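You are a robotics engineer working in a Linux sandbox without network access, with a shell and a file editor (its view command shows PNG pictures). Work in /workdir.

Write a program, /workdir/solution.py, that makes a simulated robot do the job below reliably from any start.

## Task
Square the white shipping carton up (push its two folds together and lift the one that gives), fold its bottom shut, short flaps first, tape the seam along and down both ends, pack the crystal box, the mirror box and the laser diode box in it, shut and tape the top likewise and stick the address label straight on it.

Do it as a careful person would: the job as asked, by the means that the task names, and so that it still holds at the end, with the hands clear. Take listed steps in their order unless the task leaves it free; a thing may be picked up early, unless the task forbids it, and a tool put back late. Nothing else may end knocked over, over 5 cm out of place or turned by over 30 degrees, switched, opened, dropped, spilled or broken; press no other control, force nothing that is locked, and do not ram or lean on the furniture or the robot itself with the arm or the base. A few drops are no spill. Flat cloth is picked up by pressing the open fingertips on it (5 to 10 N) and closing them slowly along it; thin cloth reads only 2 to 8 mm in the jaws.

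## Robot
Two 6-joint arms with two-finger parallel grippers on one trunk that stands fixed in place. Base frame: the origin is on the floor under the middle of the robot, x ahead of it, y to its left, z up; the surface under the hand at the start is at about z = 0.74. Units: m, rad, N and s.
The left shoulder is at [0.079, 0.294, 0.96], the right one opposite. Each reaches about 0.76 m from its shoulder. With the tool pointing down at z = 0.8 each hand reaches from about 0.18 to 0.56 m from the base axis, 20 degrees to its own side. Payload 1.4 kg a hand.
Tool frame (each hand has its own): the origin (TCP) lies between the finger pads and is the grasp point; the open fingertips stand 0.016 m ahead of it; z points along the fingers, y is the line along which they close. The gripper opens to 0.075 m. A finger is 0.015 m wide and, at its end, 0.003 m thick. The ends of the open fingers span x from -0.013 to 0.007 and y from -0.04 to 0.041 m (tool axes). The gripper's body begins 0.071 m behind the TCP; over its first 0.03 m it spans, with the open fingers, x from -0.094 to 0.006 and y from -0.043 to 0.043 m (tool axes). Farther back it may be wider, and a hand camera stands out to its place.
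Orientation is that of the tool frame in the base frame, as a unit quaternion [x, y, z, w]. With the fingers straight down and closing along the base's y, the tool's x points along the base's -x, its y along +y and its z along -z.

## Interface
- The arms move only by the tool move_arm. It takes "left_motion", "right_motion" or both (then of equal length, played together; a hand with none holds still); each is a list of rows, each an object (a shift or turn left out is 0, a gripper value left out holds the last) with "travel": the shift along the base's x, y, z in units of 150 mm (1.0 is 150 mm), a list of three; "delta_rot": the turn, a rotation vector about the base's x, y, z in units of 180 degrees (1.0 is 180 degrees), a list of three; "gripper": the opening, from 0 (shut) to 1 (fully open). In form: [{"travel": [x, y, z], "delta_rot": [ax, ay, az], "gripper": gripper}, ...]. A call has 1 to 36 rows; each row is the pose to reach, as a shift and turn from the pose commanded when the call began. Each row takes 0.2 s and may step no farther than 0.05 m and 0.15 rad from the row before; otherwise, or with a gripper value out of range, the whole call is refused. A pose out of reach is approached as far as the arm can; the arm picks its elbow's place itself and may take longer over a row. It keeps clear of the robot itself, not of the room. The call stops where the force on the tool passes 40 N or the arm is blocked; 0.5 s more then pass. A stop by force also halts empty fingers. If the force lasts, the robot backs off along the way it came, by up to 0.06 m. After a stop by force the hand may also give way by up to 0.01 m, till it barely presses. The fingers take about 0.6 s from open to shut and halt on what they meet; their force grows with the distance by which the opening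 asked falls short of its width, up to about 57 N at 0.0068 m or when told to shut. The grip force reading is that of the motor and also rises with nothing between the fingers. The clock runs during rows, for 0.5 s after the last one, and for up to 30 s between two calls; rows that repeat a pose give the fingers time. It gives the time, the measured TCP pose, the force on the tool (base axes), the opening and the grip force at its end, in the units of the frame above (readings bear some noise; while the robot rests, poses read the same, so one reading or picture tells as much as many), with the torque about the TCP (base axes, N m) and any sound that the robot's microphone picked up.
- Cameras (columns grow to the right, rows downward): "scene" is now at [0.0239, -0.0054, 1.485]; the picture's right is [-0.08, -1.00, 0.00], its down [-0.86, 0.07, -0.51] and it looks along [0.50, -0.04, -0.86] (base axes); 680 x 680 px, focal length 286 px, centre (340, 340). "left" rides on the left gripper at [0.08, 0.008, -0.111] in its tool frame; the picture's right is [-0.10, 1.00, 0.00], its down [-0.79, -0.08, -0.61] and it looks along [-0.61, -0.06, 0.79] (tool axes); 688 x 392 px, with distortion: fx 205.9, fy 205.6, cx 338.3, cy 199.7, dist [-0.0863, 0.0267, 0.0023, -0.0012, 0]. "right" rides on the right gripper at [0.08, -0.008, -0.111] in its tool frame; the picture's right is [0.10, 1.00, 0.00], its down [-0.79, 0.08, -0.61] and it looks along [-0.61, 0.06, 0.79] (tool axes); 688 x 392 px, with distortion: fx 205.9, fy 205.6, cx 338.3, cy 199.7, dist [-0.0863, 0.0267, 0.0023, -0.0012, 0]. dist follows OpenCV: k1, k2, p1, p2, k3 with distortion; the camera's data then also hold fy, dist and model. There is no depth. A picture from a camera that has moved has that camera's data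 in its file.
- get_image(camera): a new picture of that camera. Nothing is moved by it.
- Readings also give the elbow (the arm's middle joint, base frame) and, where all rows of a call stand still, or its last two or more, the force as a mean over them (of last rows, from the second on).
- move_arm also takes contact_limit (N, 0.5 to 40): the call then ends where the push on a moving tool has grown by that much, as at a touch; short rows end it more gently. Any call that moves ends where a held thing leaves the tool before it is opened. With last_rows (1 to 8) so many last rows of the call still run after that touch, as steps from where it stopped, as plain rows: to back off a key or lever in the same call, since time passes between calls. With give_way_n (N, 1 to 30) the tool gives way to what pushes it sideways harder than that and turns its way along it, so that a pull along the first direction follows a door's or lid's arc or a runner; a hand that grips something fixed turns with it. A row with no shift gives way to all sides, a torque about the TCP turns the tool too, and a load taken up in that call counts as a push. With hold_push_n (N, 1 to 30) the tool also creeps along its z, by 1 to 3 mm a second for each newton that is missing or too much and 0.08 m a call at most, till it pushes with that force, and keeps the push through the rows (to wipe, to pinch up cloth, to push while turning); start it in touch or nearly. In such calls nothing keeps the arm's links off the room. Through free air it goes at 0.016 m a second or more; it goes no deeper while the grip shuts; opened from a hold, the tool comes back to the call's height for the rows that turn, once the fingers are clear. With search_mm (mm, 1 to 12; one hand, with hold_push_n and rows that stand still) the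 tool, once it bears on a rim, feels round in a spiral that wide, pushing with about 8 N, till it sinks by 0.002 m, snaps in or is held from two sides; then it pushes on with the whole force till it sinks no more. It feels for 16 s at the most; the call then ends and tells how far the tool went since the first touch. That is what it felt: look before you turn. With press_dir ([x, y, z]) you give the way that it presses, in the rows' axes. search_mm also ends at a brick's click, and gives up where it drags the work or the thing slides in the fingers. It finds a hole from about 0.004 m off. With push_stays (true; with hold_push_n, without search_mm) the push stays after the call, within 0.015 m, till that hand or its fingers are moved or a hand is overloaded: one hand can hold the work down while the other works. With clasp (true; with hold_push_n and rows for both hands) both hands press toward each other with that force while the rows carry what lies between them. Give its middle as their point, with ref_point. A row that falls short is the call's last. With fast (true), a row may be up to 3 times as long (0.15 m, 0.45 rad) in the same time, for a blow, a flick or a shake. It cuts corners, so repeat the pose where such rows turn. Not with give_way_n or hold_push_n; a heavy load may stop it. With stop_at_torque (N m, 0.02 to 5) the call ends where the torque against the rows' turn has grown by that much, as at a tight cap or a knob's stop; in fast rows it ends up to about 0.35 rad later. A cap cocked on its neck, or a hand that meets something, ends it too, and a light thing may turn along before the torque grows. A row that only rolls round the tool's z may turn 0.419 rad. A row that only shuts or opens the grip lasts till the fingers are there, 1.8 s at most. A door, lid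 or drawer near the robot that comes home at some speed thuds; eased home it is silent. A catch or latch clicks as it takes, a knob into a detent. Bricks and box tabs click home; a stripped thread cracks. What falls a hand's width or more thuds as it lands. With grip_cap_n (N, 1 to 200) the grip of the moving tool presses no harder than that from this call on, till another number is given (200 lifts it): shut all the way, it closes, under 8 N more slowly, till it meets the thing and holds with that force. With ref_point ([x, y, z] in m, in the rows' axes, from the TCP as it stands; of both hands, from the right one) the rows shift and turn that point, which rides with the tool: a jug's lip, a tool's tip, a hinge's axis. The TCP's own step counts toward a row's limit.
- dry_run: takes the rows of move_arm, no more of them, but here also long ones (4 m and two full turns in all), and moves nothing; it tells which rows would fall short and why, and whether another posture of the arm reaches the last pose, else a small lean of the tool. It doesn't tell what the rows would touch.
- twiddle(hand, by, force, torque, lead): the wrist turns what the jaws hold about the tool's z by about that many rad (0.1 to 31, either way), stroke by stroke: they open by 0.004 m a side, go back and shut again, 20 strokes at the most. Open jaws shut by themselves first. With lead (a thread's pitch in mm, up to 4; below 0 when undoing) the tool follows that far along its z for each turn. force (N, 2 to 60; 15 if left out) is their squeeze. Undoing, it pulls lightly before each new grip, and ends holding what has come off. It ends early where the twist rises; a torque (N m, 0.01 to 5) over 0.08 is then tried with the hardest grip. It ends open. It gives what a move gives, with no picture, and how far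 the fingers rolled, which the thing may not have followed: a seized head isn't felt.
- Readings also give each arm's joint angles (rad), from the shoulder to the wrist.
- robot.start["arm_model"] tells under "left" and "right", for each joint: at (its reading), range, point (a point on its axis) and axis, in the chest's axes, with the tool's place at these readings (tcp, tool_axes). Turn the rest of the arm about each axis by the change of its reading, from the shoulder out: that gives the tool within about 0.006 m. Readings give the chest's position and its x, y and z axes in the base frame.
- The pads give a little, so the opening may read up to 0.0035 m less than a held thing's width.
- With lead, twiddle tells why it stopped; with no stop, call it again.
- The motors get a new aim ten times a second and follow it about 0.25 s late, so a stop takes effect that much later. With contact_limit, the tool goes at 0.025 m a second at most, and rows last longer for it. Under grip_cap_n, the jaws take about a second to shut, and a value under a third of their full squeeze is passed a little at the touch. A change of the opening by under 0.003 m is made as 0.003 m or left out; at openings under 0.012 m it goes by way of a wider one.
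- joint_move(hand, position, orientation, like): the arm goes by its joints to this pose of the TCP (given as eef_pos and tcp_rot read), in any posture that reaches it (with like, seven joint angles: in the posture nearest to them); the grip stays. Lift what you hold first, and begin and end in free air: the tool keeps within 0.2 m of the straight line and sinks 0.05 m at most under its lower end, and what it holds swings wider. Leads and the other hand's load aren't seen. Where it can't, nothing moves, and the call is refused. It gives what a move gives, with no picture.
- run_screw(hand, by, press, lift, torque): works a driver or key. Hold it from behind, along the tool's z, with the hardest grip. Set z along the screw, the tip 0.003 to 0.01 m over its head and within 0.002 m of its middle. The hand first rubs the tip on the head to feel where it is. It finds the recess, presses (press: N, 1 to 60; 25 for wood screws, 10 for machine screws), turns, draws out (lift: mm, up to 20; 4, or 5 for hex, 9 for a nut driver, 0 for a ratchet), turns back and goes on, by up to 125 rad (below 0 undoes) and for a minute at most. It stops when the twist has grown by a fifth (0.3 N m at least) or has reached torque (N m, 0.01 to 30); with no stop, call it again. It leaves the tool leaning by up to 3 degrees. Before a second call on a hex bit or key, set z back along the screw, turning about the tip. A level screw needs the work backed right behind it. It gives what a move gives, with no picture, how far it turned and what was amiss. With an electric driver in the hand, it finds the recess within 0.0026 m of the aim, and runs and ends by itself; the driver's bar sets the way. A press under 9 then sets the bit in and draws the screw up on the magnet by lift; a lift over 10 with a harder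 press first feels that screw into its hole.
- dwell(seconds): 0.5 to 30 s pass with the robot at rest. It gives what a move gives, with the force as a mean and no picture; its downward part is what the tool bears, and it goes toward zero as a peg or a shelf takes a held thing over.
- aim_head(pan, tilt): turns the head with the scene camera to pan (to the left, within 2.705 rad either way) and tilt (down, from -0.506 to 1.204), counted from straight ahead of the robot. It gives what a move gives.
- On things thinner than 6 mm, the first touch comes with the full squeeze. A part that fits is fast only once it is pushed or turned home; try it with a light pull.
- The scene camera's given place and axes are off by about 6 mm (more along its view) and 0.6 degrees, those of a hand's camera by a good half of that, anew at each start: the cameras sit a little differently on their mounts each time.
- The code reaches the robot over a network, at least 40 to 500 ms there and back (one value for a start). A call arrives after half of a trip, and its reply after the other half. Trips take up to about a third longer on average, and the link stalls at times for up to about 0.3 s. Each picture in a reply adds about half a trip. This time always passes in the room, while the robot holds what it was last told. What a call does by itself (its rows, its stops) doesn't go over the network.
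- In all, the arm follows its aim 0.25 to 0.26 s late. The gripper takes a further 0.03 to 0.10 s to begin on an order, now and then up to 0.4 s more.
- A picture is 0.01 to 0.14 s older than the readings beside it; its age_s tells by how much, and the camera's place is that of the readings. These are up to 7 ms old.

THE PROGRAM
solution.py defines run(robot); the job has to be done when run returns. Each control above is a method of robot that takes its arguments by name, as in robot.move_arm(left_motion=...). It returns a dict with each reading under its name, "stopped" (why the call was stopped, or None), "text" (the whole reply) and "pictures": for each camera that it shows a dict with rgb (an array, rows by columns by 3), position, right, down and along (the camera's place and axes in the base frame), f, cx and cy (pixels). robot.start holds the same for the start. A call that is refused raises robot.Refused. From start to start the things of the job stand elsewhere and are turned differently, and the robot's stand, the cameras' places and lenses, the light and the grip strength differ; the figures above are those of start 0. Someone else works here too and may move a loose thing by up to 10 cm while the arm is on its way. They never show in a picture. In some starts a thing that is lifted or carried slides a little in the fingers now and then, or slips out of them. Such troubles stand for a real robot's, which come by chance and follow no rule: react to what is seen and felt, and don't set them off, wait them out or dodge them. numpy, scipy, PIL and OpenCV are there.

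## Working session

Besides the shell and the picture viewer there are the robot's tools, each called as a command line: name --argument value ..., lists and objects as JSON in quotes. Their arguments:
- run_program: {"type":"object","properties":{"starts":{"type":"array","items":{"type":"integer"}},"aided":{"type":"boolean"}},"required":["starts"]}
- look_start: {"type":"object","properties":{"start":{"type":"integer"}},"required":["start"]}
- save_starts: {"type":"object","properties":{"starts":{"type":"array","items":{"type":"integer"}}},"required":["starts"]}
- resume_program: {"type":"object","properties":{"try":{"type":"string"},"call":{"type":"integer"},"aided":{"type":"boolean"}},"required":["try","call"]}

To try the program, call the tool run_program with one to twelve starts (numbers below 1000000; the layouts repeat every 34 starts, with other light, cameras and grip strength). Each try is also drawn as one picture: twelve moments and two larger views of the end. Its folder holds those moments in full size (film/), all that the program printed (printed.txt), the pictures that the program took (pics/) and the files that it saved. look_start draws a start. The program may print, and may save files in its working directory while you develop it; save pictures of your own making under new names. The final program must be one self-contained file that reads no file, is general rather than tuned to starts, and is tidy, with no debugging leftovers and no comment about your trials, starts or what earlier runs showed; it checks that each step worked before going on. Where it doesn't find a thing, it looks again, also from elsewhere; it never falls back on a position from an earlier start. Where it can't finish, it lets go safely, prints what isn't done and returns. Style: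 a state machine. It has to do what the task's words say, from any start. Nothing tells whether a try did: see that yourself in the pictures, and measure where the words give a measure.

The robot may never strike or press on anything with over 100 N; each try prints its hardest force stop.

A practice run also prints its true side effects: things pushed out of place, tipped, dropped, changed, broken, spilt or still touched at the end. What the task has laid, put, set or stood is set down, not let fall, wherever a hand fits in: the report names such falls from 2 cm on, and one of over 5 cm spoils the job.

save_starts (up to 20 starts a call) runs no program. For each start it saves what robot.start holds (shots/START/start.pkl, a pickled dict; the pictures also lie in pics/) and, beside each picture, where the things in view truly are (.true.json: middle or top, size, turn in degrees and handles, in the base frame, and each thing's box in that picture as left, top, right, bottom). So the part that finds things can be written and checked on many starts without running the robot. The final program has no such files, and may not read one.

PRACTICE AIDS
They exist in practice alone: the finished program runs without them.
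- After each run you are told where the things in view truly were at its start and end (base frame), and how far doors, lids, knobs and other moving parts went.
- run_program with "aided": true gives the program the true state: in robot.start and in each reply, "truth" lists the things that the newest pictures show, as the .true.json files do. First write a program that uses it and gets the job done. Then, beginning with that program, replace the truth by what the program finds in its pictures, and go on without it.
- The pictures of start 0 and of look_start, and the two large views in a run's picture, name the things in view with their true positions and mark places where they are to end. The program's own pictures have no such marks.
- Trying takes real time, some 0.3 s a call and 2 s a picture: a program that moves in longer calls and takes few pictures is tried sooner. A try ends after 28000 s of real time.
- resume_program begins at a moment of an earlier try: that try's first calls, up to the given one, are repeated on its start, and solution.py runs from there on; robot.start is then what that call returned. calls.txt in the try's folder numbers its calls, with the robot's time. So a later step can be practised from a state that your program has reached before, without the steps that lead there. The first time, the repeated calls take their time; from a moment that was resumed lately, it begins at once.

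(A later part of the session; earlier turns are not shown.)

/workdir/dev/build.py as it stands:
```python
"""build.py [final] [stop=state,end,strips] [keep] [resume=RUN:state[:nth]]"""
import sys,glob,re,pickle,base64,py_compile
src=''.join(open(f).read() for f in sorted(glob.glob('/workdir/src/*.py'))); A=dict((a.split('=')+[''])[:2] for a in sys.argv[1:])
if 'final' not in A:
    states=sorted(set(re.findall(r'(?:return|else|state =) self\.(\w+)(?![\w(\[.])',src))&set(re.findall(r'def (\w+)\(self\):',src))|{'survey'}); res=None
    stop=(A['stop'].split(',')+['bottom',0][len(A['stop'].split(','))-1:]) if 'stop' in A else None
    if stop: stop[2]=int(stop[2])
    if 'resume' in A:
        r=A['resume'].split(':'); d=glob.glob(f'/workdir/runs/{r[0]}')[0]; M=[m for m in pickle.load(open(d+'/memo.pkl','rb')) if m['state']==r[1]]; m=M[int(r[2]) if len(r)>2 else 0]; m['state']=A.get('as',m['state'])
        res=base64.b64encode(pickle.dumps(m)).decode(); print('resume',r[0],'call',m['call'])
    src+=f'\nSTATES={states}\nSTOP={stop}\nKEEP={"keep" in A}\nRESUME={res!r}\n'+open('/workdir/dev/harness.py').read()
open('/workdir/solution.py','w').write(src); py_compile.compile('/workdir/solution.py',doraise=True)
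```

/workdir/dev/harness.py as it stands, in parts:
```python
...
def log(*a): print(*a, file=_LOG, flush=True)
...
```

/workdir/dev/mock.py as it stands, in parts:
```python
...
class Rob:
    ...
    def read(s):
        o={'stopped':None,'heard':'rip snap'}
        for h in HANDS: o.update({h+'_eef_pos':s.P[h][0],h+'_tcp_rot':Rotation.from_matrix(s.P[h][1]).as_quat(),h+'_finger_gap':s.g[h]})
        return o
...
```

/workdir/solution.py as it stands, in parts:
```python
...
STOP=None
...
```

```bash
cd /workdir; cat src/64_tape.py src/69_machine.py; cat dev/harness.py
```

```text
    # ------------------------------------------------------------ taping

    def hold_down(self, rim, z=.004, grip=.04, lean=0., force=(0, 0, -9)):
        """The left fingertips on both sides of the seam."""
        return pushing('left', over(rim, 'left', (0, HOLD_Y, z), 48, grip, lean), rim.R @ force)

    def brace(self, rim, off=0., force=(0, 0, 0)):
        """The left hand astride the carton's left edge: one fingertip on the top, the other behind the end wall."""
        middle = np.array([0, LONG - .03 * cos(36) + off, .004 - .03 * sin(36) + off])
        return pushing('left', at(rim(middle), rim.R @ ori(-90, 36, -90), .06, [-.003, 0, .016]), rim.R @ force)

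    def take_brace(self, rim):
        self.arms.move(by_joints=True, left=[self.brace(rim, .045)])
        self.arms.move(.012, left=[self.brace(rim, .005), self.brace(rim, 0, (0, -1, -8))])

    def shut_flaps(self, rim):
        """Presses both long flaps down; then the left hand spreads its fingers over the seam and holds them alone."""
        arms = self.arms

        def tip(hand, angle, off=0.):
            return on_long_flap(rim, hand, angle, HOLD_Y - .065 * (hand == 'right'), off)

        arms.move(by_joints=True, **{h: [raised(tip(h, 25, .015), .04, 0.)] for h in HANDS})
        arms.move(.02, **{h: [tip(h, 25, .015)] for h in HANDS})
        self.bend(**{h: [pushing(h, tip(h, a), rim.R @ flap_force(-s * X, a) * share)
                         for a, share in ((35, .2), (50, .5), (65, .8), (80, 1), (90, 1.4))] for h, s in SIDE.items()})
        arms.move(.01, left=[pushing('left', over(rim, 'left', (-.018, HOLD_Y, .004), 48, 0., 15), -6 * Z)])
        arms.move(.008, hold=2, left=[self.hold_down(rim, .009, lean=15, force=(0, 0, -6)), self.hold_down(rim)])
        arms.shift(.02, right=[rim.R @ [0, -.01, .03], rim.R @ [0, -.14, .08]])
        self.home('right')

    def roller(self, rim, point, lean, force=(0, 0, 0)):
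        """The waypoint that has the gun's roller at a point of the carton, its handle leaning back along the seam."""
        p, R = self.held
        R_tool = rim.R @ rot(X, lean) @ np.column_stack([-Z, -Y, -X]) @ R.T
        way = at(rim(point), R_tool, None, p + R @ ROLLER)
        return pushing('right', self.bearing_gun(way), rim.R @ force, p + R @ ROLLER)

    def bearing_gun(self, way):
        return pushing('right', way, GUN_WEIGHT * Z, self.held[0] + self.held[1] @ GUN_MIDDLE)

    def sight_gun(self):
        tool = self.arms.pose('right')
        self.held = refit_held(self.eyes.look(), GUN, tool, self.held) or refit_held(self.eyes.look('right'), GUN, tool, self.held)
        log('    held', self.held and (np.round(self.held[0] * 1e3), np.round(np.degrees(rotvec(self.held[1] @ np.diag([1, -1, -1]) @ rot(Y, 20))), 1)))
        if self.held is None:
            raise Failed('the tape gun is not in the hand')

    def roll(self, rim, inward, points, lean):
        """Feels for a face with the roller, presses it on, and rolls it through the points, steering out what it misses them by.

        Gives the waypoint at which the roller is off the face again, and how much deeper than thought the face was met.
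        """
        arms, shift, depth = self.arms, np.zeros(3), -.012
        steps = [(points[0], force) for force in (0, 0, 1.5, 2, 3.5, ROLLING_FORCE)] + [(point, ROLLING_FORCE) for point in points[1:]]
        for point, force in steps:
            point = np.array(point) + depth * inward
            against = {'left': [self.brace(rim, 0, (0, -1 - force, -8))]} if inward[1] else {}
            arms.move(.008, .05, right=[self.roller(rim, point + shift, lean, force * inward)], **against)
            miss = rim.local(arms.point('right', self.held[0] + self.held[1] @ ROLLER)) - point
            if force:
                depth += miss @ inward
                miss -= miss @ inward * inward
            shift = np.clip(shift - (.6 if force else 1) * miss, -.03, .03)
            log('    roll', np.round(point * 1e3), force, np.round(miss * 1e3), np.round(depth * 1e3), np.round(shift * 1e3), arms.heard)
            if np.linalg.norm(miss) > .035 or depth > .03:
                raise Failed('the roller has left its track')
        return self.roller(rim, point + shift - .02 * inward, lean), depth

    def tape(self):
        """Lays a strip from past the seam's middle to its right end and down that wall, and draws it off."""
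        self.park_gun()
        arms, rim = self.arms, self.carton_at(self.end, 'shut', .04) if self.strips else self.find_carton('loose')
        if self.strips:
            self.take_brace(rim)
        else:
            self.shut_flaps(rim)
        grasp = self.take_gun(self.gun_place, backward=True)
        place = moved(grasp, self.gun, self.gun_place)
        via = [self.bearing_gun(way) for way in (raised(place, .03), raised(place, .1), (self.spot(.05, -.345, .27), ori(self.spot.yaw + 40, 34)))]
        rim = self.find_carton('shut')
        arms.move(.015, right=[self.bearing_gun(raised(grasp, .03))])
        self.way_back['right'] = via[::-1] + [place]
        arms.move(.03, .11, hold=1, right=via[1:] + [self.roller(rim, (0, -.16, .05), 18), self.roller(rim, (0, -.04, .05), 10)])
        self.sight_gun()
        wall, top = -LONG - ROLLER_RADIUS, .004 + ROLLER_RADIUS
        off, depth = self.roll(rim, -Z, [(0, y, top) for y in (.016, 0, -.017, -.034, -.051, -.068, -.085, -.099)], 8)
        if not self.strips:
            arms.shift(.02, left=[.02 * Z, rim.R @ [0, .04, .06]])
            self.take_brace(rim)
        arms.move(.012, .05, right=[off, self.roller(rim, (0, wall - .012, top + .01), 14), self.roller(rim, (0, wall - .014, -.005 - depth), 18)])
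        off, _ = self.roll(rim, Y, [(0, wall, z - depth) for z in (-.007, -.02, -.033, -.046, -.056)], 18)
        arms.move(.012, .05, right=[off], left=[self.brace(rim, 0, (0, 0, -10))])
        arms.move(.02, .08, right=[self.roller(rim, (0, -.2, .04), 18)])
        self.put_back('right', after_stop=False)
        arms.move(.02, left=[self.brace(rim, .005), self.brace(rim, .045)])
        self.home()
        return self.check_tape

    def check_tape(self):
        """Looks for the strip on the seam's right half and on the end wall below it."""
        rim = self.find_carton('loose')
        seam = self.eyes.look().share('brown', rim(spread(.008, (-.1, -.005), .004)))
        self.arms.move(by_joints=True, hold=1, right=[(rim(-.01, -.2, .03), rim.R @ ori(75, 30), OPEN)])
        wall = self.eyes.look('right').share('brown', rim(spread(.008, (-LONG, -LONG), (-.035, -.008))))
        self.home('right')
        log('    taped', seam, wall)
        if min(seam, wall) < .75:
            return self.tape
        self.strips += 1
        return self.turn_carton if self.strips == 1 else self.tip_over if self.end == 'bottom' else self.return_gun

    def turn_carton(self):
        """Turns the carton end for end, in two strokes, with a hand at each of two opposite corners."""
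        arms, rim = self.arms, self.find_carton('shut')
        done = rim.yaw - self.spot.yaw
        if done > 172:
            self.carton = Frame(*rim.p[:2], rim.yaw - 180)
            return self.tape
        outward, end = (X, 110) if done < 70 else (-Y, 180)
        stand = self.short_of_feeder(self.stand(self.end), (WIDE + .013, LONG + .013), 180)
        stages = [Frame(*(rim.p + min(2 * t, 1) * (stand.p - rim.p))[:2], rim.yaw + t * (end - done), rim.p[2]) for t in np.linspace(0, 1, 12)]
        arms.move(by_joints=True, **{h: [raised(peg(rim, h, s * outward, .016), .08, 0.)] for h, s in SIDE.items()})
        arms.move(.02, **{h: [peg(rim, h, s * outward, .016)] for h, s in SIDE.items()})
        arms.move(.012, .08, hold=1, **{h: [peg(stage, h, s * outward, -.002) for stage in stages] for h, s in SIDE.items()})
        arms.move(.015, **{h: [peg(stages[-1], h, s * outward, .014), raised(peg(stages[-1], h, s * outward, .014), .08)] for h, s in SIDE.items()})
        self.home()
        self.carton = Frame(*stages[-1].pose)
        return self.turn_carton

    def tip_over(self):
        """Lifts the carton between both hands and lays it on its far wall, with the open end toward the robot."""
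        arms, start = self.arms, self.carton_at('bottom', 'shut', .035)
        end = Frame(*self.spot(.005, STANDS['packing'][1] - .005)[:2], self.spot.yaw)

        def carried(*steps):
            return {h: [clasp(Frame(*(start.pose + roll / 90 * (end.pose - start.pose)), TABLE + height), h, roll, off, force)
                        for roll, height, off, force in steps] for h in HANDS}

        arms.move(by_joints=True, **carried((20, .19, .03, 0)))
        arms.move(.015, **carried((0, .126, .018, 0), (0, .126, .005, 0)))
        arms.move(.006, hold=1, **carried((0, .126, 0, 7)))
        arms.move(.012, .06, **carried((0, .138, 0, 7), (15, .154, 0, 7), (30, .16, 0, 7), (45, .156, 0, 7), (60, .143, 0, 7)))
        if arms.miss(*HANDS) > .018:
            raise Failed('the carton has slipped from between the hands')
        arms.move(.012, .06, **carried((75, .12, 0, 7), (90, .088, 0, 7)))
        arms.move(.005, hold=1, **carried((90, .077, 0, 7)))
        arms.move(.012, **carried((90, .079, .01, 0), (80, .11, .025, 0), (55, .2, .035, 0)))
        self.home()
        return self.check_tipped

    def check_tipped(self):
        if find_tube(self.eyes.look(), self.spot, True) is None:
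            return self.tip_over
        self.end, self.strips = 'top', 0
        return self.stand_up

    # ------------------------------------------------------------ packing

    def pack(self):
        """Sets the next box down on the carton's floor."""
        name = next(n for n in PACKING if n in self.boxes)
        arms, (along, halfway, (x, y, pitch, slant)), (_, width, height) = self.arms, PACKING[name], BOXES[name][1]
        self.carton_at('packing', 'up', .012)
        solids = [(self.carton, standing_parts(RIM['top'], 'up')[0].corners)]
        grasp, room = self.box_grasp(name, pitch, [along], solids)
        log('    room', room)
        if room < 0:
            self.set_aside(name, solids)
            grasp, _ = self.box_grasp(name, pitch, [along], solids)
        _, grasp = self.take_box(name, grasp)
        arms.move(.025, left=[raised(grasp, .06)])
        self.find_carton('up')
        over_it, way_in = in_carton(self.carton, 0, .02, .25, 27, 15), in_carton(self.carton, *halfway[:2], .1, *halfway[2:])
        down = in_carton(self.carton, x, y, FLOOR + height - BOX_DEPTH + width / 2 * sin(slant), pitch, slant)
        beside = in_carton(self.carton, -.04, .22, .245, 27, 15)
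        self.way_back['left'].insert(0, beside)
        arms.move(.03, by_joints=True, left=[beside, over_it])
        self.check_hold('left', name, width)
        self.way_back['left'][:0] = [way_in, over_it]
        arms.move(.012, .06, left=[way_in])
        arms.track(3., 0, .008, .05, left=[way_in, raised(down, .04), raised(down, .012)])
        arms.move(.005, hold=1, left=[pushing('left', down, -1.5 * Z)])
        if arms.pose('left')[0][2] - down[0][2] > .045:
            raise Failed(f'the {name} does not go down into the carton')
        self.way_back['left'], arms.carrying = None, False
        arms.move(.005, hold=3, squeeze=200, left=[(down[0] + (arms.pose('left')[0] - down[0]) * Z, down[1], width + .01)])
        arms.move(.012, .06, left=[raised(down, .045), way_in, over_it])
        return self.check_packing

    def check_packing(self):
        """Looks into the carton; the boxes that don't show there are still to be packed."""
        if self.arms.point('left', TIP)[1] > self.carton.p[1] + LONG:
            self.find_carton('up')
        self.arms.move(.03, by_joints=True, hold=1, left=[in_carton(self.carton, -.01, .06, .245, 30, 15), in_carton(self.carton, -.01, -.03, .225, 36, 15)])
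        views = [self.eyes.look('left')]
        self.arms.move(.03, by_joints=True, left=[in_carton(self.carton, -.04, .2, .24, 27, 15)])
        self.home('left')
        views.append(self.eyes.look())
        self.boxes = {name: box for name, box in self.boxes.items() if not any(shows_inside(v, self.carton, name) for v in views)}
        return self.pack if self.boxes else self.fold_short_flaps

    # ------------------------------------------------------------ finishing

    def return_gun(self):
        if stands_at(self.find_gun(), self.gun_home, .022):
            return self.stick_label
        self.lay_gun(self.gun_home)
        return self.return_gun

    def take_label(self):
        """Pinches the label's free end and draws it off the feeder."""
        arms, label = self.arms, self.search('address label', find_label, 'left')
        stations = ((-.1, .15), (-.084, .012), (-.052, .003), (-.07, .015), (-.1, .033), (-.1, .15))
        paths = [[(label(x, 0, LABEL_HEIGHT + z), ori(label.yaw, pitch, -90)) for x, z in stations] for pitch in (68, 60, 52)]
        path = arms.easiest('left', paths, self.solids(.004))

        def brightness():
            view = self.eyes.look('left')
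            return np.percentile(sample(view.rgb, view.px(label(spread((-.015, .045), .028, LABEL_HEIGHT))))[:, 1], 70)

        arms.move(by_joints=True, hold=1, left=[(*path[0], .04)])
        before = brightness()
        arms.move(.02, left=path[1:2])
        arms.track(4., 1, .01, left=path[1:3])
        arms.fingers('left', 0., 20)
        for back in (.007, .013, .019):
            if arms.gap('left') > .0025:
                arms.fingers('left', .025)
                arms.move(.006, left=[(path[2][0] - back * label.R[:, 0], path[2][1], None, arms.lead['left'])])
                arms.fingers('left', 0.)
        if arms.gap('left') > .0025:
            raise Failed('the fingers have more than the label between them')
        arms.move(.008, left=path[3:5])
        arms.move(.025, left=path[5:])
        log('    bright', before, brightness())
        if brightness() > .8 * before:
            raise Failed('the label is still on the feeder')

    def stick_label(self):
        """Lays the label's hanging end on the top; the right hand holds it there while the left lets go, and pats it down."""
        arms = self.arms
        self.find_carton('shut')
        self.take_label()
        place = self.label_place(self.find_carton('shut'))

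        def holding(y, z, grip=None):
            return at(place(0, y, z), place.R @ ori(-90, 62, -90), grip)

        def patting(y, z, grip=None, force=0.):
            return pushing('right', over(place, 'right', (0, y, z), 45, grip), -force * Z)

        arms.move(.025, .09, by_joints=True, left=[holding(.012, .11)], right=[patting(-.13, .06, .04)])
        arms.move(.008, hold=1, left=[holding(y, z) for y, z in ((.012, .06), (.02, .045), (.026, .03), (.03, .015))])
        arms.move(.02, right=[patting(-.045, .03)])
        arms.move(.008, hold=1, right=[patting(-.045, .004), patting(-.04, 0, force=7)])
        arms.move(.005, hold=2, squeeze=200, left=[holding(.03, .017, .014)])
        arms.move(.006, left=[holding(.065, .02), holding(.09, .04)])
        self.home('left')
        arms.move(.012, right=[patting(-.04, .015)])
        for grip, places in ((.02, np.linspace(-.04, .048, 7)), (.052, np.linspace(.048, -.05, 8))):
            arms.move(.008, right=[way for y in places for way in (patting(y, .012, grip), patting(y, .002), patting(y, 0, force=7),
                                                                  patting(y, 0, force=7), patting(y, .002), patting(y, .012))])
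        arms.move(right=[patting(-.13, .07)])
        self.home('right')
        return self.check_label

    @staticmethod
    def label_place(rim):
        return Frame(*rim(LABEL_SHIFT, 0)[:2], rim.yaw, rim.p[2] + .004)

    def check_label(self):
        """The label shows where it covers the tape, and its edge there tells whether it is straight."""
        place, view = self.label_place(self.find_carton('shut')), self.eyes.look()
        if view.share('brown', place(spread((-.028, -.012), .035, 0))) > .4:
            return self.stick_label
        edge = [Part(block(*LABEL_HALF[::-1], (0,)), 'white', 'brown', block((-.02, .1), .1, (0,)))]
        askew = fit([(view, edge, lambda v: Frame(*v, place.p[2]))], place.pose, [.015, .015, 8])[0][2] - place.yaw
        log('    askew', askew, view.share('brown', place(spread((-.028, -.012), .035, 0))))
        if abs(askew) > 7:
            print(f'Not done: the label is askew by {abs(askew):.0f} degrees.')
        return None
    # ------------------------------------------------------------ the machine

    def recover(self):
        """Eases off, puts back what is still held and withdraws, so that a state can begin anew."""
        for hand in reversed(HANDS):
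            for step in (self.ease_off, self.put_back, self.home):
                try:
                    step(hand)
                except (Failed, self.robot.Refused) as trouble:
                    print(f'{step.__name__}: {trouble}')

    def run(self):
        checks = {self.square_up: self.check_square, self.stand_up: self.check_standing, self.tape: self.check_tape,
                  self.tip_over: self.check_tipped, self.pack: self.check_packing, self.stick_label: self.check_label}
        state, entries, failures = self.survey, {}, {}
        while state:
            key = state.__name__, self.end, self.strips, len(self.boxes)
            entries[key] = entries.get(key, 0) + 1
            if entries[key] > MOST_ENTRIES or failures.get(key, 0) > MOST_FAILURES:
                return print(f'Not done: {key[0]} ({self.end}) and all that follows it.')
            try:
                state = state()
            except (Failed, self.robot.Refused) as trouble:
                print(f'{key[0]}: {trouble}')
                failures[key] = failures.get(key, 0) + 1
                self.recover()
                state = checks.get(state, state)
        print('The job is at its end.')


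def run(robot):
    Job(robot).run()


# ======== development harness (not in the final program)
import pickle as _pk, base64 as _b64, traceback as _tb, sys as _sys
_LOG = open('log.txt', 'w'); _MEM = []; _T = {}; _J = [None]; _N = [0]
def log(*a): print(*a, file=_LOG, flush=True)
def _trs():
    T = {k.replace('white shipping ', ''): v for k, v in _T.items()}; o = ''
    if 'carton' in T: t = T['carton']; o += f"C{t['centre']} y{t['yaw']:.0f} t{t['tilt']}"
    A = {k.split()[1][:2] + k.split()[2][0]: t['now'] for k, t in T.items() if 'now' in t}
    if 'carton right wall' in T and 'carton' in T and abs(T['carton right wall']['centre'][2] - t['centre'][2]) > .001: o += f" rz{T['carton right wall']['centre'][2]}"
    if 'baw' in A: o += f" w{180 - A['baw']:.0f}"
    if 'address label' in T and 'label' in _who(): t = T['address label']; return f"L{t['centre']} y{t['yaw']} t{t.get('tilt')} " + o[:22]
    for k in sorted(A, key=lambda k: k[::-1]):
        if k[2] != 'w' and abs(A[k]) > 2.5 and not (_J[0].end == 'top' and k[2] == 'b' and abs(A[k] - 90) < 2): o += f' {k}={A[k]:.0f}'
    return o
def _trc():
    t = _T.get('white shipping carton')
    if not t: return ''
    c = np.array(t['centre']); yaw = t['yaw'] + 90
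    if t['tilt'] > 45: c = c + rot(Z, yaw) @ [.0765, 0, 0]
    return f"T({c[0]:.3f},{c[1]:.3f},{yaw:.1f})"
def _ff(f): return 'None' if f is None else f'({f.p[0]:.3f},{f.p[1]:.3f},{f.yaw:.1f})'
_USUAL = {'stopped', 'text', 'heard', 'truth', 'pictures'}
class _Rob:
    def __init__(s, r): s.r = r; s.start = r.start; s.Refused = r.Refused; s.t = r.start['time_s']
    def __getattr__(s, k):
        f = getattr(s.r, k)
        def g(**kw):
            o = f(**kw); _N[0] += 1; s.t = o.get('time_s', s.t)
            if k == 'dry_run': log('   dry', [str(v)[:90] for kk, v in o.items() if 'short' in kk])
            if k == 'move_arm':
                _odd = {kk: str(v)[:200] for kk, v in o.items() if kk not in _USUAL and kk not in s.start and v and 'allow a turn' not in kk and 'mean force' not in kk}
                if _odd and not o['stopped']: log('   ODD', _odd)
                _w = [round(float(np.linalg.norm(o[h + '_wrist_force']))) for h in HANDS]
                if max(_w) > 26: log('   W', _w, [np.round(o[h + '_wrist_force']).astype(int).tolist() for h in HANDS])
            for t in o.get('truth') or ():
                if t['name'] in ('leaflet', 'label feeder') and t['name'] in _T and (np.linalg.norm(np.subtract(t['centre'], _T[t['name']]['centre'])) > .0015 or abs(t['yaw'] - _T[t['name']]['yaw']) > 1): log('   MOVED', t['name'], t['centre'], t['yaw'], _who())
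            if o.get('truth'): _T.update({t['name']: t for t in o['truth']})
            if k == 'move_arm' and MOST_ROWS < 36 and 'red tape gun' in _T:
                p, R = np.array(o['right_eef_pos']), Rotation.from_quat(o['right_tcp_rot']).as_matrix(); t = _T['red tape gun']
                log('     H', round(s.t, 1), np.round(p, 3), np.round(R.T @ (np.array(t['centre']) - p) * 1e3), t['centre'], t.get('tilt'), o['right_finger_gap'], o['right_grip_force'], o.get('heard', ''))
            if k == 'get_image' and KEEP: _PICS.append(dict(t=s.t, cam=kw['camera'], pic=o['pictures'][kw['camera']], truth=dict(_T), who=_who(), read={k: v for k, v in _J[0].arms.last.items() if k.startswith(('left_', 'right_'))}))
            return o
        return g
_PICS = []
def _who():
    f = _sys._getframe(2); L = []
    while f:
        if isinstance(f.f_locals.get('self'), Handling) and f.f_code.co_name not in ('run', 'w'): L.append(f'{f.f_code.co_name}:{f.f_lineno}')
        f = f.f_back
    return '<'.join(L[:2])
_mv = Arms.move
def _move(s, *a, **k):
    try: _mv(s, *a, **k)
    finally:
        o = f'  {_N[0]} [{s.robot.t:.0f}] {_who()}'
        for h in HANDS:
            if h in k:
                p, R = s.pose(h); g = s.goal[h]
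                o += f" {h[0]} e{np.round((p - g[0]) * 1e3).astype(int).tolist()} a{np.degrees(np.linalg.norm(rotvec(R @ g[1].T))):.0f} F{np.round(s.push(h)).astype(int).tolist()} g{s.gap(h) * 1e3:.0f} m{np.degrees(s.margin(h, [g])):.0f}"
                lag = (s.aim[h][0] - s.reading(h)[0]) * 1e3
                if np.linalg.norm(lag) > 46: o += f' LAG{np.linalg.norm(lag):.0f}'
        if s.carrying:
            for n, t in _T.items():
                for h in HANDS:
                    if _J[0].way_back[h] and ('gun' in n) == (h == 'right') and 'carton' not in n and 'label' not in n:
                        p, R = s.pose(h); c = R.T @ (np.array(t['centre']) - p)
                        if np.linalg.norm(c) < (.15 if h == 'right' else .04): o += f" H{np.round(c * 1e3).astype(int).tolist()} gf{s.last[h + '_grip_force']:.0f}"
        log(o.replace(', ', ','), s.heard, s.last['stopped'] or '', '|', _trs())
        for kk, vv in s.last.items():
            if 'out of reach' in kk: log('   OOR', kk[:5], vv, [(np.round(s.reading(h)[0], 3).tolist(), np.round(s.last[h + '_joint angles'], 2).tolist()) for h in HANDS if h in kk])
Arms.move = _move
def _spy(name):
    f = globals()[name]
    def w(*a, **k):
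        o = f(*a, **k); log('  ?', name, *[x for x in a if isinstance(x, (str, int, float))], _ff(o) if o is None or isinstance(o, Frame) else (_ff(o[0]), np.round(o[1], 1).tolist() if np.isscalar(o[1]) else o[1] is GUN), _trc()); return o
    globals()[name] = w
for _n in [n for n in list(globals()) if n.startswith('find_') or n == 'refine']: _spy(_n)
def _wrap_state(name):
    f = getattr(Job, name)
    def w(self):
        _MEM.append(dict(call=_N[0], state=name, job={k: (('F', *v.pose) if isinstance(v, Frame) else {n: ('F', *b.pose) for n, b in v.items()} if k == 'boxes' else v) for k, v in vars(self).items() if k not in ('robot', 'arms', 'eyes', 'survey')},
                         arms={k: v for k, v in vars(self.arms).items() if k not in ('robot', 'last')}, eyes={k: v for k, v in vars(self.eyes).items() if k not in ('robot', 'arms')}))
        _MEM[-1] = _pk.loads(_pk.dumps(_MEM[-1])); _pk.dump(_MEM, open('memo.pkl', 'wb'))
        log(f'== {name} {self.end} call {_N[0]} t {self.robot.t:.0f} |', _trs())
        if STOP and name == STOP[0] and self.end == STOP[1] and self.strips >= STOP[2] and len(_MEM) > 1: return None
        try: return f(self)
        except Exception as e: log('!!', name, repr(e)); raise
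    w.__name__ = name; setattr(Job, name, w)
for _n in STATES: _wrap_state(_n)
def run(robot):
    j = _J[0] = Job(_Rob(robot))
    if RESUME:
        m = _pk.loads(_b64.b64decode(RESUME)); _N[0] = m['call']; un = lambda v: Frame(*v[1:]) if isinstance(v, tuple) and isinstance(v[0], str) else {n: un(b) for n, b in v.items()} if isinstance(v, dict) else v
        vars(j).update({k: un(v) for k, v in m['job'].items()}); vars(j.arms).update(m['arms']); vars(j.eyes).update(m['eyes']); j.survey = getattr(j, m['state'])
    try: j.run()
    except Exception: log(_tb.format_exc()); print(_tb.format_exc()[-600:])
    log('END', _trs(), {h: np.round(np.r_[np.degrees(e[:6]), e[6:] * 1e3], 1).tolist() for h, e in j.arms.error.items()})
    if KEEP: _pk.dump(_PICS, open('pics.pkl', 'wb'))
```

```bash
cd /workdir; grep -n -B6 -A4 "blocked" runs/154_start194/log.txt | grep -v ODD | cut -c1-230 | head -70
```

```text
213-  204 [357] roll:1573<tape:1601 r e[-2,5,1] a1 F[1,-2,-3] g22 m55 H[77,-17,29] gf53 rip  | C[0.333, -0.064, 0.866] y-96 t90 w89 bab=90 leb=90 rib=90 frb=90
214-    roll [  0. -99.   3.] 5.5 [0. 1. 0.] 13.0 [ 5. -9. -2.] rip
215-  205 [359] tape:1603 l e[-1,0,-5] a1 F[0,1,1] g40 m27 H[77,-16,30] gf53   | C[0.333, -0.064, 0.866] y-96 t90 w89 bab=90 leb=90 rib=90 frb=90
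216-  206 [362] take_brace:1527<tape:1604 l e[-2,-2,2] a1 F[0,0,0] g60 m22 H[77,-16,30] gf54   | C[0.333, -0.064, 0.866] y-96 t90 w89 bab=90 leb=90 rib=90 frb=90
217-  207 [364] take_brace:1528<tape:1604 l e[1,9,-7] a3 F[0,-2,-7] g60 m34 H[77,-16,29] gf53   | C[0.333, -0.064, 0.866] y-96 t90 w89 bab=90 leb=90 rib=90 frb=90
218-  208 [369] tape:1605 r e[3,1,4] a1 F[-2,0,4] g22 m46 H[81,-19,29] gf53   | C[0.333, -0.064, 0.866] y-96 t90 w89 bab=90 leb=90 rib=90 frb=90
219:  209 [370] roll:1573<tape:1606 l e[0,0,0] a0 F[0,0,0] g60 m33 r e[0,0,0] a0 F[0,0,0] g22 m46 H[81,-18,28] gf53 snap stopped in row 1 (right hand): the arm was blocked; the commanded pose is now the measured one | C[0.333, -0.
220:!! tape Failed('the arm was stopped (stopped in row 1 (right hand): the arm was blocked; the commanded pose is now the measured one)')
222-  210 [371] ease_off:915<recover:1804 r e[0,0,0] a0 F[0,0,0] g22 m46 H[81,-19,28] gf54   | C[0.333, -0.064, 0.866] y-96 t90 w89 bab=90 leb=90 rib=90 frb=90
224-  211 [373] ease_off:920<recover:1804 r e[6,-2,0] a0 F[-3,0,1] g22 m47 H[80,-18,29] gf53   | C[0.333, -0.064, 0.866] y-96 t90 w89 bab=90 leb=90 rib=90 frb=90
--
337-  264 [475] roll:1573<tape:1606 l e[2,10,-7] a3 F[-1,-4,-8] g60 m34 r e[1,9,4] a3 F[0,1,3] g22 m44 H[81,-19,29] gf53   | C[0.333, -0.064, 0.866] y-96 t90 w89 bab=90 leb=90 rib=90 frb=90
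338-    roll [   0. -136.  -20.] 1.5 [-4.  0.  4.] -0.0 [-3. -8. -8.] 
340-  265 [476] roll:1573<tape:1606 l e[2,10,-7] a3 F[-1,-4,-8] g60 m34 r e[0,3,5] a2 F[2,3,3] g22 m44 H[80,-21,29] gf53   | C[0.333, -0.064, 0.866] y-96 t90 w89 bab=90 leb=90 rib=90 frb=90
341-    roll [   0. -124.  -20.] 2 [2. 0. 1.] 2.0 [-4. -8. -9.] 
342:  266 [478] roll:1573<tape:1606 l e[0,0,0] a0 F[0,0,0] g60 m34 r e[0,0,0] a0 F[0,0,0] g22 m42 H[81,-20,27] gf52 rip, snap stopped in row 3 (right hand): the arm was blocked; the commanded pose is now the measured one | C[0.333
343:!! tape Failed('the arm was stopped (stopped in row 3 (right hand): the arm was blocked; the commanded pose is now the measured one)')
345-  267 [478] ease_off:915<recover:1804 r e[0,3,0] a1 F[0,0,0] g22 m42 H[81,-20,27] gf54   | C[0.333, -0.064, 0.866] y-96 t90 w89 bab=90 leb=90 rib=90 frb=90
347-  268 [480] ease_off:920<recover:1804 r e[6,7,0] a2 F[-4,-2,1] g22 m45 H[81,-18,28] gf53   | C[0.333, -0.062, 0.866] y-96 t90 w89 bab=90 leb=90 rib=90 frb=90
--
457-  320 [581] roll:1573<tape:1606 l e[2,9,-7] a3 F[0,-2,-7] g60 m34 r e[3,0,5] a2 F[-2,0,4] g22 m44 H[82,-18,27] gf53   | C[0.333, -0.062, 0.866] y-96 t90 w89 bab=90 leb=90 rib=90 frb=90
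458-    roll [   0. -136.  -20.] 0 [0. 1. 1.] -12.0 [-7. -6. -8.] 
460-  321 [582] roll:1573<tape:1606 l e[2,7,-7] a3 F[-1,-3,-7] g60 m34 r e[3,6,4] a3 F[-1,1,4] g22 m44 H[81,-18,27] gf54   | C[0.333, -0.063, 0.866] y-96 t90 w89 bab=90 leb=90 rib=90 frb=90
461-    roll [   0. -136.  -20.] 1.5 [-3.  0.  2.] -2.0 [-5. -6. -9.] 
462:  322 [584] roll:1573<tape:1606 l e[0,0,0] a0 F[0,0,0] g60 m33 r e[0,0,0] a0 F[0,0,0] g22 m43 H[81,-19,26] gf53 snap stopped in row 2 (right hand): the arm was blocked; the commanded pose is now the measured one | C[0.333, -0.
463:!! tape Failed('the arm was stopped (stopped in row 2 (right hand): the arm was blocked; the commanded pose is now the measured one)')
465-  323 [584] ease_off:915<recover:1804 r e[0,0,0] a0 F[0,0,0] g22 m43 H[81,-20,26] gf53   | C[0.333, -0.063, 0.866] y-96 t90 w89 bab=90 leb=90 rib=90 frb=90
467-  324 [587] ease_off:920<recover:1804 r e[5,4,2] a1 F[-3,-1,1] g22 m46 H[80,-19,27] gf53   | C[0.333, -0.063, 0.866] y-96 t90 w89 bab=90 leb=90 rib=90 frb=90
--
577-  376 [688] roll:1573<tape:1606 l e[3,9,-7] a3 F[-1,-2,-8] g60 m34 r e[3,3,2] a1 F[-2,0,4] g22 m45 H[83,-17,27] gf53   | C[0.333, -0.063, 0.866] y-96 t90 w89 bab=90 leb=90 rib=90 frb=90
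578-    roll [   0. -136.  -21.] 0 [ 2.  1. -1.] -12.0 [-5. -7. -4.] 
580-  377 [689] roll:1573<tape:1606 l e[3,8,-7] a3 F[-1,-3,-7] g60 m34 r e[3,7,3] a3 F[-2,1,4] g22 m45 H[82,-20,28] gf53 rip  | C[0.334, -0.064, 0.866] y-96 t90 w89 bab=90 leb=90 rib=90 frb=90
581-    roll [   0. -136.  -21.] 1.5 [-3.  0.  4.] -1.0 [-3. -7. -7.] rip
582:  378 [690] roll:1573<tape:1606 l e[0,0,0] a0 F[0,0,0] g60 m34 r e[0,0,0] a0 F[0,0,0] g22 m44 H[81,-19,27] gf53 snap stopped in row 3 (right hand): the arm was blocked; the commanded pose is now the measured one | C[0.334, -0.
583:!! tape Failed('the arm was stopped (stopped in row 3 (right hand): the arm was blocked; the commanded pose is now the measured one)')
585-  379 [691] ease_off:915<recover:1804 r e[0,0,0] a0 F[0,0,0] g22 m44 H[81,-19,27] gf53   | C[0.334, -0.064, 0.866] y-96 t90 w89 bab=90 leb=90 rib=90 frb=90
587-  380 [693] ease_off:920<recover:1804 r e[7,4,0] a1 F[-4,-1,2] g22 m47 H[81,-18,27] gf53   | C[0.334, -0.064, 0.866] y-96 t90 w89 bab=90 leb=90 rib=90 frb=90
--
686-  427 [783] tape:1603 l e[0,0,-7] a0 F[0,1,2] g40 m28 H[78,-16,29] gf53   | C[0.333, -0.064, 0.866] y-96 t90 w89 bab=90 leb=90 rib=90 frb=90
688-  428 [786] take_brace:1527<tape:1604 l e[0,-2,-2] a1 F[0,1,1] g60 m22 H[78,-17,29] gf53   | C[0.333, -0.064, 0.866] y-96 t90 w89 bab=90 leb=90 rib=90 frb=90
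690-  429 [789] take_brace:1528<tape:1604 l e[1,10,-7] a4 F[0,-2,-8] g60 m34 H[78,-17,29] gf53   | C[0.333, -0.064, 0.866] y-96 t90 w89 bab=90 leb=90 rib=90 frb=90
691:  430 [794] tape:1605 r e[0,0,0] a0 F[0,0,0] g22 m47 H[82,-17,28] gf53 snap stopped in row 18 (right hand): the arm was blocked; the commanded pose is now the measured one | C[0.333, -0.064, 0.866] y-96 t90 w89 bab=90 leb=90 r
692:!! tape Failed('the arm was stopped (stopped in row 18 (right hand): the arm was blocked; the commanded pose is now the measured one)')
694-  431 [794] ease_off:915<recover:1804 r e[0,0,0] a0 F[0,0,0] g22 m47 H[82,-18,28] gf53   | C[0.333, -0.064, 0.866] y-96 t90 w89 bab=90 leb=90 rib=90 frb=90
696-  432 [796] ease_off:920<recover:1804 r e[7,-2,0] a1 F[-3,0,1] g22 m46 H[81,-18,28] gf53   | C[0.333, -0.064, 0.866] y-96 t90 w89 bab=90 leb=90 rib=90 frb=90
--
812-  486 [900] roll:1573<tape:1606 l e[3,8,-7] a3 F[-1,-4,-7] g60 m34 r e[1,3,7] a2 F[1,3,3] g22 m44 H[80,-21,29] gf53   | C[0.334, -0.064, 0.866] y-96 t90 w89 bab=90 leb=90 rib=90 frb=90
813-    roll [   0. -124.  -20.] 2 [3. 0. 2.] 3.0 [ -3.  -8. -10.] 
815-  487 [901] roll:1573<tape:1606 l e[3,4,-6] a2 F[-1,-4,-7] g60 m34 r e[2,3,9] a2 F[1,5,3] g22 m44 H[80,-23,29] gf52 rip  | C[0.334, -0.064, 0.866] y-96 t90 w89 bab=90 leb=90 rib=90 frb=90
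816-    roll [   0. -121.  -20.] 3.5 [3. 0. 2.] 5.0 [ -5.  -8. -11.] rip
817:  488 [903] roll:1573<tape:1606 l e[0,0,0] a0 F[0,0,0] g60 m34 r e[0,0,0] a0 F[0,0,0] g22 m43 H[81,-20,29] gf53 snap stopped in row 3 (right hand): the arm was blocked; the commanded pose is now the measured one | C[0.334, -0.
818:!! tape Failed('the arm was stopped (stopped in row 3 (right hand): the arm was blocked; the commanded pose is now the measured one)')
820-  489 [903] ease_off:915<recover:1804 r e[0,6,1] a2 F[0,-1,0] g22 m43 H[81,-19,29] gf53   | C[0.334, -0.061, 0.866] y-96 t90 w89 bab=90 leb=90 rib=90 frb=90
822-  490 [906] ease_off:920<recover:1804 r e[4,11,1] a3 F[-3,-3,1] g22 m45 H[81,-19,28] gf53   | C[0.334, -0.06, 0.866] y-96 t90 w89 bab=90 leb=90 rib=90 frb=90
--
947-  547 [1012] roll:1573<tape:1606 l e[3,-2,-7] a1 F[-1,-5,-6] g60 m33 r e[6,0,13] a4 F[0,9,3] g22 m40 LAG65 H[79,-28,28] gf53 rip  | C[0.334, -0.06, 0.866] y-96 t90 w89 bab=90 leb=90 rib=90 frb=90
948-    roll [   0. -113.  -34.] 5.5 [8. 0. 5.] 13.0 [-15.  -6. -15.] rip
950-  548 [1013] roll:1573<tape:1606 l e[3,-2,-7] a1 F[-1,-5,-6] g60 m33 r e[7,-1,16] a4 F[0,9,3] g22 m36 LAG64 H[79,-27,28] gf53 rip  | C[0.334, -0.06, 0.866] y-96 t90 w89 bab=90 leb=90 rib=90 frb=90
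951-    roll [   0. -111.  -47.] 5.5 [5. 0. 5.] 13.0 [-18.  -6. -18.] rip
952:  549 [1015] roll:1573<tape:1606 l e[0,0,0] a0 F[0,0,0] g60 m34 r e[0,0,0] a0 F[0,0,0] g22 m31 H[82,-19,29] gf53 snap stopped in row 2 (right hand): the arm was blocked; the commanded pose is now the measured one | C[0.334, -0
953:!! tape Failed('the arm was stopped (stopped in row 2 (right hand): the arm was blocked; the commanded pose is now the measured one)')
955-  550 [1016] ease_off:915<recover:1804 r e[0,7,0] a3 F[0,-1,0] g22 m31 H[81,-19,29] gf53   | C[0.334, -0.06, 0.866] y-96 t90 w89 bab=90 leb=90 rib=90 frb=90
957-  551 [1018] ease_off:920<recover:1804 r e[6,5,-2] a1 F[-5,-1,2] g22 m37 H[80,-19,29] gf53   | C[0.331, -0.057, 0.866] y-98 t90 w89 bab=90 leb=90 rib=90 frb=90
```

```bash
cd /workdir; for r in runs/15[234]_*; do echo $r $(grep -c snap $r/log.txt) $(grep -c blocked $r/log.txt); done; grep snap runs/154_start195/log.txt | cut -c1-200; grep -n "snap\|^== tape\|taped" runs/154_start194/log.txt | cut -c1-150; sed -n 205,212p runs/154_start194/calls.txt | cut -c1-300
```

```text
runs/152_start181 8 0
runs/152_start182 8 0
runs/152_start183 8 0
runs/152_start184 8 0
runs/152_start186 8 0
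runs/152_start187 8 0
runs/153_start188 8 0
runs/153_start189 8 0
runs/153_start190 8 0
runs/153_start191 8 0
runs/153_start192 8 0
runs/153_start193 8 0
runs/154_start194 14 14
runs/154_start195 8 0
runs/154_start196 8 0
runs/154_start197 8 0
runs/154_start198 8 0
runs/154_start199 8 0
  329 [744] tape:1607 l e[3,4,-6] a2 F[0,0,-9] g61 m32 LAG47 r e[3,0,7] a1 F[-1,0,3] g22 m28 H[81,-16,24] gf52 snap  | C[0.317, -0.07, 0.862] y-97 t88 rz0.864 w89 bab=90 leb=90 rib=90 frb=90
  393 [891] tape:1607 l e[3,3,-4] a2 F[0,0,-10] g60 m34 LAG53 r e[4,0,6] a2 F[-2,0,4] g22 m36 H[80,-15,28] gf52 snap  | C[0.499, -0.095, 0.866] y88 t90 w90 bab=90 leb=90 rib=90 frb=90
  650 [1480] roll:1573<tape:1606 l e[0,0,-5] a1 F[0,-6,-7] g60 m44 r e[3,-1,13] a3 F[1,9,0] g22 m27 LAG55 H[77,-23,28] gf52 snap, rip  | C[0.353, -0.134, 0.792] y89 t90 w90 bat=90 let=90 rit=90 frt=90
    roll [   0. -112.  -64.] 5.5 [4. 0. 2.] 12.0 [-10.  -2. -14.] snap, rip
  653 [1486] tape:1608 r e[0,1,1] a1 F[0,0,3] g22 m48 H[80,-16,28] gf52 snap  | C[0.353, -0.134, 0.792] y89 t90 w90 bat=90 let=90 rit=90 frt=90
  714 [1628] roll:1573<tape:1606 l e[0,0,-5] a1 F[-1,-6,-7] g60 m30 r e[5,-3,16] a3 F[2,9,1] g22 m25 LAG56 H[76,-23,30] gf51 snap, rip  | C[0.516, -0.146, 0.792] y-95 t90 w90 bat=90 let=90 rit=90 frt=
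    roll [   0. -111.  -62.] 5.5 [6. 0. 3.] 13.0 [-13.  -1. -17.] snap, rip
  717 [1634] tape:1608 r e[0,0,2] a1 F[0,0,3] g22 m51 H[80,-16,30] gf52 snap  | C[0.516, -0.146, 0.792] y-95 t90 w90 bat=90 let=90 rit=90 frt=90
169:== tape bottom call 172 t 302 | C[0.333, -0.064, 0.866] y-95 t90 w89 bab=51 leb=86 rib=88 frb=39
219:  209 [370] roll:1573<tape:1606 l e[0,0,0] a0 F[0,0,0] g60 m33 r e[0,0,0] a0 F[0,0,0] g22 m46 H[81,-18,28] gf53 snap stopped in row 1 (right hand)
249:    taped 1.0 0.0
250:== tape bottom call 225 t 405 | C[0.333, -0.064, 0.866] y-96 t90 w89 bab=90 leb=90 rib=90 frb=90
342:  266 [478] roll:1573<tape:1606 l e[0,0,0] a0 F[0,0,0] g60 m34 r e[0,0,0] a0 F[0,0,0] g22 m42 H[81,-20,27] gf52 rip, snap stopped in row 3 (right 
372:    taped 1.0 0.4999918043613434
373:== tape bottom call 282 t 512 | C[0.333, -0.062, 0.866] y-96 t90 w89 bab=90 leb=90 rib=90 frb=90
462:  322 [584] roll:1573<tape:1606 l e[0,0,0] a0 F[0,0,0] g60 m33 r e[0,0,0] a0 F[0,0,0] g22 m43 H[81,-19,26] gf53 snap stopped in row 2 (right hand)
492:    taped 1.0 0.5
493:== tape bottom call 338 t 618 | C[0.333, -0.063, 0.866] y-96 t90 w89 bab=90 leb=90 rib=90 frb=90
582:  378 [690] roll:1573<tape:1606 l e[0,0,0] a0 F[0,0,0] g60 m34 r e[0,0,0] a0 F[0,0,0] g22 m44 H[81,-19,27] gf53 snap stopped in row 3 (right hand)
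612:    taped 1.0 0.49950146675109863
613:== tape bottom call 394 t 726 | C[0.334, -0.064, 0.866] y-96 t90 w89 bab=90 leb=90 rib=90 frb=90
691:  430 [794] tape:1605 r e[0,0,0] a0 F[0,0,0] g22 m47 H[82,-17,28] gf53 snap stopped in row 18 (right hand): the arm was blocked; the commanded pos
721:    taped 1.0 0.4996007978916168
722:== tape bottom call 446 t 828 | C[0.333, -0.064, 0.866] y-96 t90 w89 bab=90 leb=90 rib=90 frb=90
817:  488 [903] roll:1573<tape:1606 l e[0,0,0] a0 F[0,0,0] g60 m34 r e[0,0,0] a0 F[0,0,0] g22 m43 H[81,-20,29] gf53 snap stopped in row 3 (right hand)
847:    taped 1.0 0.49974074959754944
848:== tape bottom call 504 t 937 | C[0.334, -0.061, 0.866] y-96 t90 w89 bab=90 leb=90 rib=90 frb=90
952:  549 [1015] roll:1573<tape:1606 l e[0,0,0] a0 F[0,0,0] g60 m34 r e[0,0,0] a0 F[0,0,0] g22 m31 H[82,-19,29] gf53 snap stopped in row 2 (right hand
982:    taped 1.0 1.0
1009:== tape bottom call 578 t 1084 | C[0.493, -0.095, 0.866] y88 t90 w89 bab=90 leb=90 rib=90 frb=90
1104:  617 [1141] tape:1607 l e[4,2,-9] a2 F[0,1,-8] g60 m39 LAG50 r e[1,1,3] a1 F[1,0,3] g22 m33 H[83,-18,28] gf53 snap  | C[0.493, -0.095, 0.866] y8
1125:    taped 1.0 1.0
1486:== tape top call 821 t 1523 | C[0.351, -0.14, 0.792] y91 t90 w91 bat=52 let=88 rit=87 frt=37
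1591:  866 [1600] roll:1573<tape:1606 l e[1,-2,-9] a1 F[0,-4,-5] g60 m51 r e[3,0,14] a3 F[2,9,0] g22 m25 LAG54 H[79,-27,29] gf53 rip, snap, rip  | C[0
1592:    roll [   0. -111.  -57.] 5.5 [5. 0. 3.] 13.0 [-10.  -5. -16.] rip, snap, rip
1599:  869 [1606] tape:1608 r e[0,1,1] a1 F[0,0,3] g22 m45 H[83,-19,30] gf53 snap  | C[0.351, -0.138, 0.792] y91 t90 w91 bat=90 let=90 rit=90 frt=90
1618:    taped 1.0 1.0
1645:== tape top call 893 t 1667 | C[0.51, -0.149, 0.792] y-94 t90 w91 bat=90 let=90 rit=90 frt=90
1734:  930 [1721] roll:1573<tape:1606 l e[0,-2,-9] a1 F[-1,-5,-5] g60 m41 r e[4,-1,14] a3 F[3,9,0] g22 m22 LAG53 H[79,-26,29] gf53 rip, snap, rip  | C
1735:    roll [   0. -110.  -55.] 5.5 [4. 0. 2.] 13.0 [-13.  -5. -16.] rip, snap, rip
1742:  933 [1726] tape:1608 r e[1,2,1] a1 F[-1,0,3] g22 m48 H[83,-19,30] gf53 snap  | C[0.511, -0.146, 0.792] y-93 t90 w91 bat=90 let=90 rit=90 frt=90
1761:    taped 1.0 1.0
205 358.9 s move_arm
206 362.1 s move_arm
207 364.5 s move_arm
208 368.8 s move_arm
209 370.1 s move_arm
210 370.8 s move_arm
211 373.0 s move_arm
212 379.6 s move_arm
```

```bash
cd /workdir; python3 - <<'E'
s=open('dev/harness.py').read()
a="                if _odd and not o['stopped']: log('   ODD', _odd)\n"
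s=s.replace(a,a+"                if o['stopped']: log('   STOP', {kk: v for kk, v in o.items() if kk not in ('text', 'truth', 'pictures', 'arm_model')})\n")
open('dev/harness.py','w').write(s)
E
python3 dev/build.py keep resume=154_start194:tape:0 stop=check_tape,bottom,0
```

```text
resume 154_start194 call 172
```

resume_program --try "154_start194" --call 172 --aided true

```text
start 194: the program ran to its end; ended at 405 s after 56 calls; force stops 0; side effects: none; picture: runs/155_start194/film.png
truly, at the start (base frame, m): white shipping carton middle [0.319, 0.002, 0.742], turned -69.0 degrees; crystal box middle [0.339, 0.308, 0.757], turned 72.0 degrees; white shipping carton inside top [0.277, -0.013, 0.818], turned -69.0 degrees; mirror box middle [0.391, 0.2, 0.757], turned -175.0 degrees; laser diode box middle [0.228, 0.179, 0.755], turned 152.0 degrees; address label middle [0.49, 0.161, 0.815], turned -76.0 degrees; white shipping carton front bottom flap middle [0.236, -0.029, 0.742], turned to 0.0 degrees (shut 90.0, open 0.0); white shipping carton left bottom flap middle [0.227, 0.005, 0.748], turned to 0.0 degrees (shut 90.0, open 0.0); white shipping carton back bottom flap middle [0.289, -0.169, 0.751], turned to 0.0 degrees (shut 90.0, open 0.0); white shipping carton left wall middle [0.307, 0.035, 0.748], turned to 2.0 degrees (shut 90.0, open 0.0); white shipping carton back wall middle [0.372, -0.138, 0.751], turned to 178.0 degrees (shut 90.0, open 0.0); white shipping carton front top flap middle [0.402, 0.034, 0.742], turned to 0.0 degrees (shut 90.0, open 0.0); white shipping carton left top flap middle [0.386, 0.065, 0.748], turned to 0.0 degrees (shut 90.0, open 0.0); white shipping carton back top flap middle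 [0.455, -0.106, 0.751], turned to 0.0 degrees (shut 90.0, open 0.0); label feeder middle [0.516, 0.167, 0.777], turned -76.0 degrees; red tape gun middle [0.364, -0.465, 0.769], turned 32.0 degrees
truly, at the end (base frame, m): white shipping carton middle [0.329, -0.055, 0.866], turned -98.0 degrees; crystal box middle [0.339, 0.308, 0.757], turned 72.0 degrees; white shipping carton inside top [0.405, -0.066, 0.911], turned -98.0 degrees; mirror box middle [0.391, 0.2, 0.757], turned -175.0 degrees; laser diode box middle [0.228, 0.179, 0.755], turned 152.0 degrees; address label middle [0.49, 0.161, 0.815], turned -76.0 degrees; red tape gun middle [0.379, -0.554, 0.769], turned -112.0 degrees; white shipping carton left wall middle [0.421, 0.044, 0.866], turned to 89.4 degrees (shut 90.0, open 0.0); white shipping carton left bottom flap middle [0.415, 0.006, 0.913], turned to 89.9 degrees (shut 90.0, open 0.0); white shipping carton right wall middle [0.389, -0.178, 0.866], turned to 89.4 degrees (shut 90.0, open 0.0); label feeder middle [0.516, 0.167, 0.777], turned -76.0 degrees; white shipping carton left top flap middle [0.421, 0.043, 0.782], turned to 1.3 degrees (shut 90.0, open 0.0); white shipping carton right bottom flap middle [0.395, -0.14, 0.913], turned to 89.9 degrees (shut 90.0, open 0.0); white shipping carton front bottom flap middle [0.367, -0.061, 0.917], turned to 90.2 degrees (shut 90.0, open 0.0); white shipping carton right top flap middle [0.389, -0.178, 0.782], turned to -0.0 degrees (shut 90.0, open 0.0); white shipping carton front top flap middle [0.329, -0.055, 0.778], turned to -0.0 degrees (shut 90.0, open 0.0)
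truly, parts that move: white shipping carton front bottom flap turns from 90 (shut) to 0 (open) degrees: 0 at the start, -1.6 to 90.3 on the way, 90.2 at the end; white shipping carton left bottom flap turns from 90 (shut) to 0 (open) degrees: 0 at the start, -0.8 to 91.9 on the way, 89.9 at the end; white shipping carton back bottom flap turns from 90 (shut) to 0 (open) degrees: 0 at the start, -21.8 to 90.3 on the way, 90.2 at the end; white shipping carton left wall turns from 90 (shut) to 0 (open) degrees: 2 at the start, 2 to 135 on the way, 89.4 at the end; white shipping carton back wall turns from 90 (shut) to 0 (open) degrees: 178 at the start, 45 to 178 on the way, 90.6 at the end; white shipping carton front top flap turns from 90 (shut) to 0 (open) degrees: 0 at the start, -0.6 to 5.1 on the way, -0 at the end; white shipping carton left top flap turns from 90 (shut) to 0 (open) degrees: 0 at the start, 0 to 2.5 on the way, 1.3 at the end; white shipping carton back top flap turns from 90 (shut) to 0 (open) degrees: 0 at the start, -0.1 to 2.3 on the way, 1.1 at the end
tape: the arm was stopped (stopped in row 2 (right hand): the arm was blocked; the commanded pose is now the measured one)
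The job is at its end.
```

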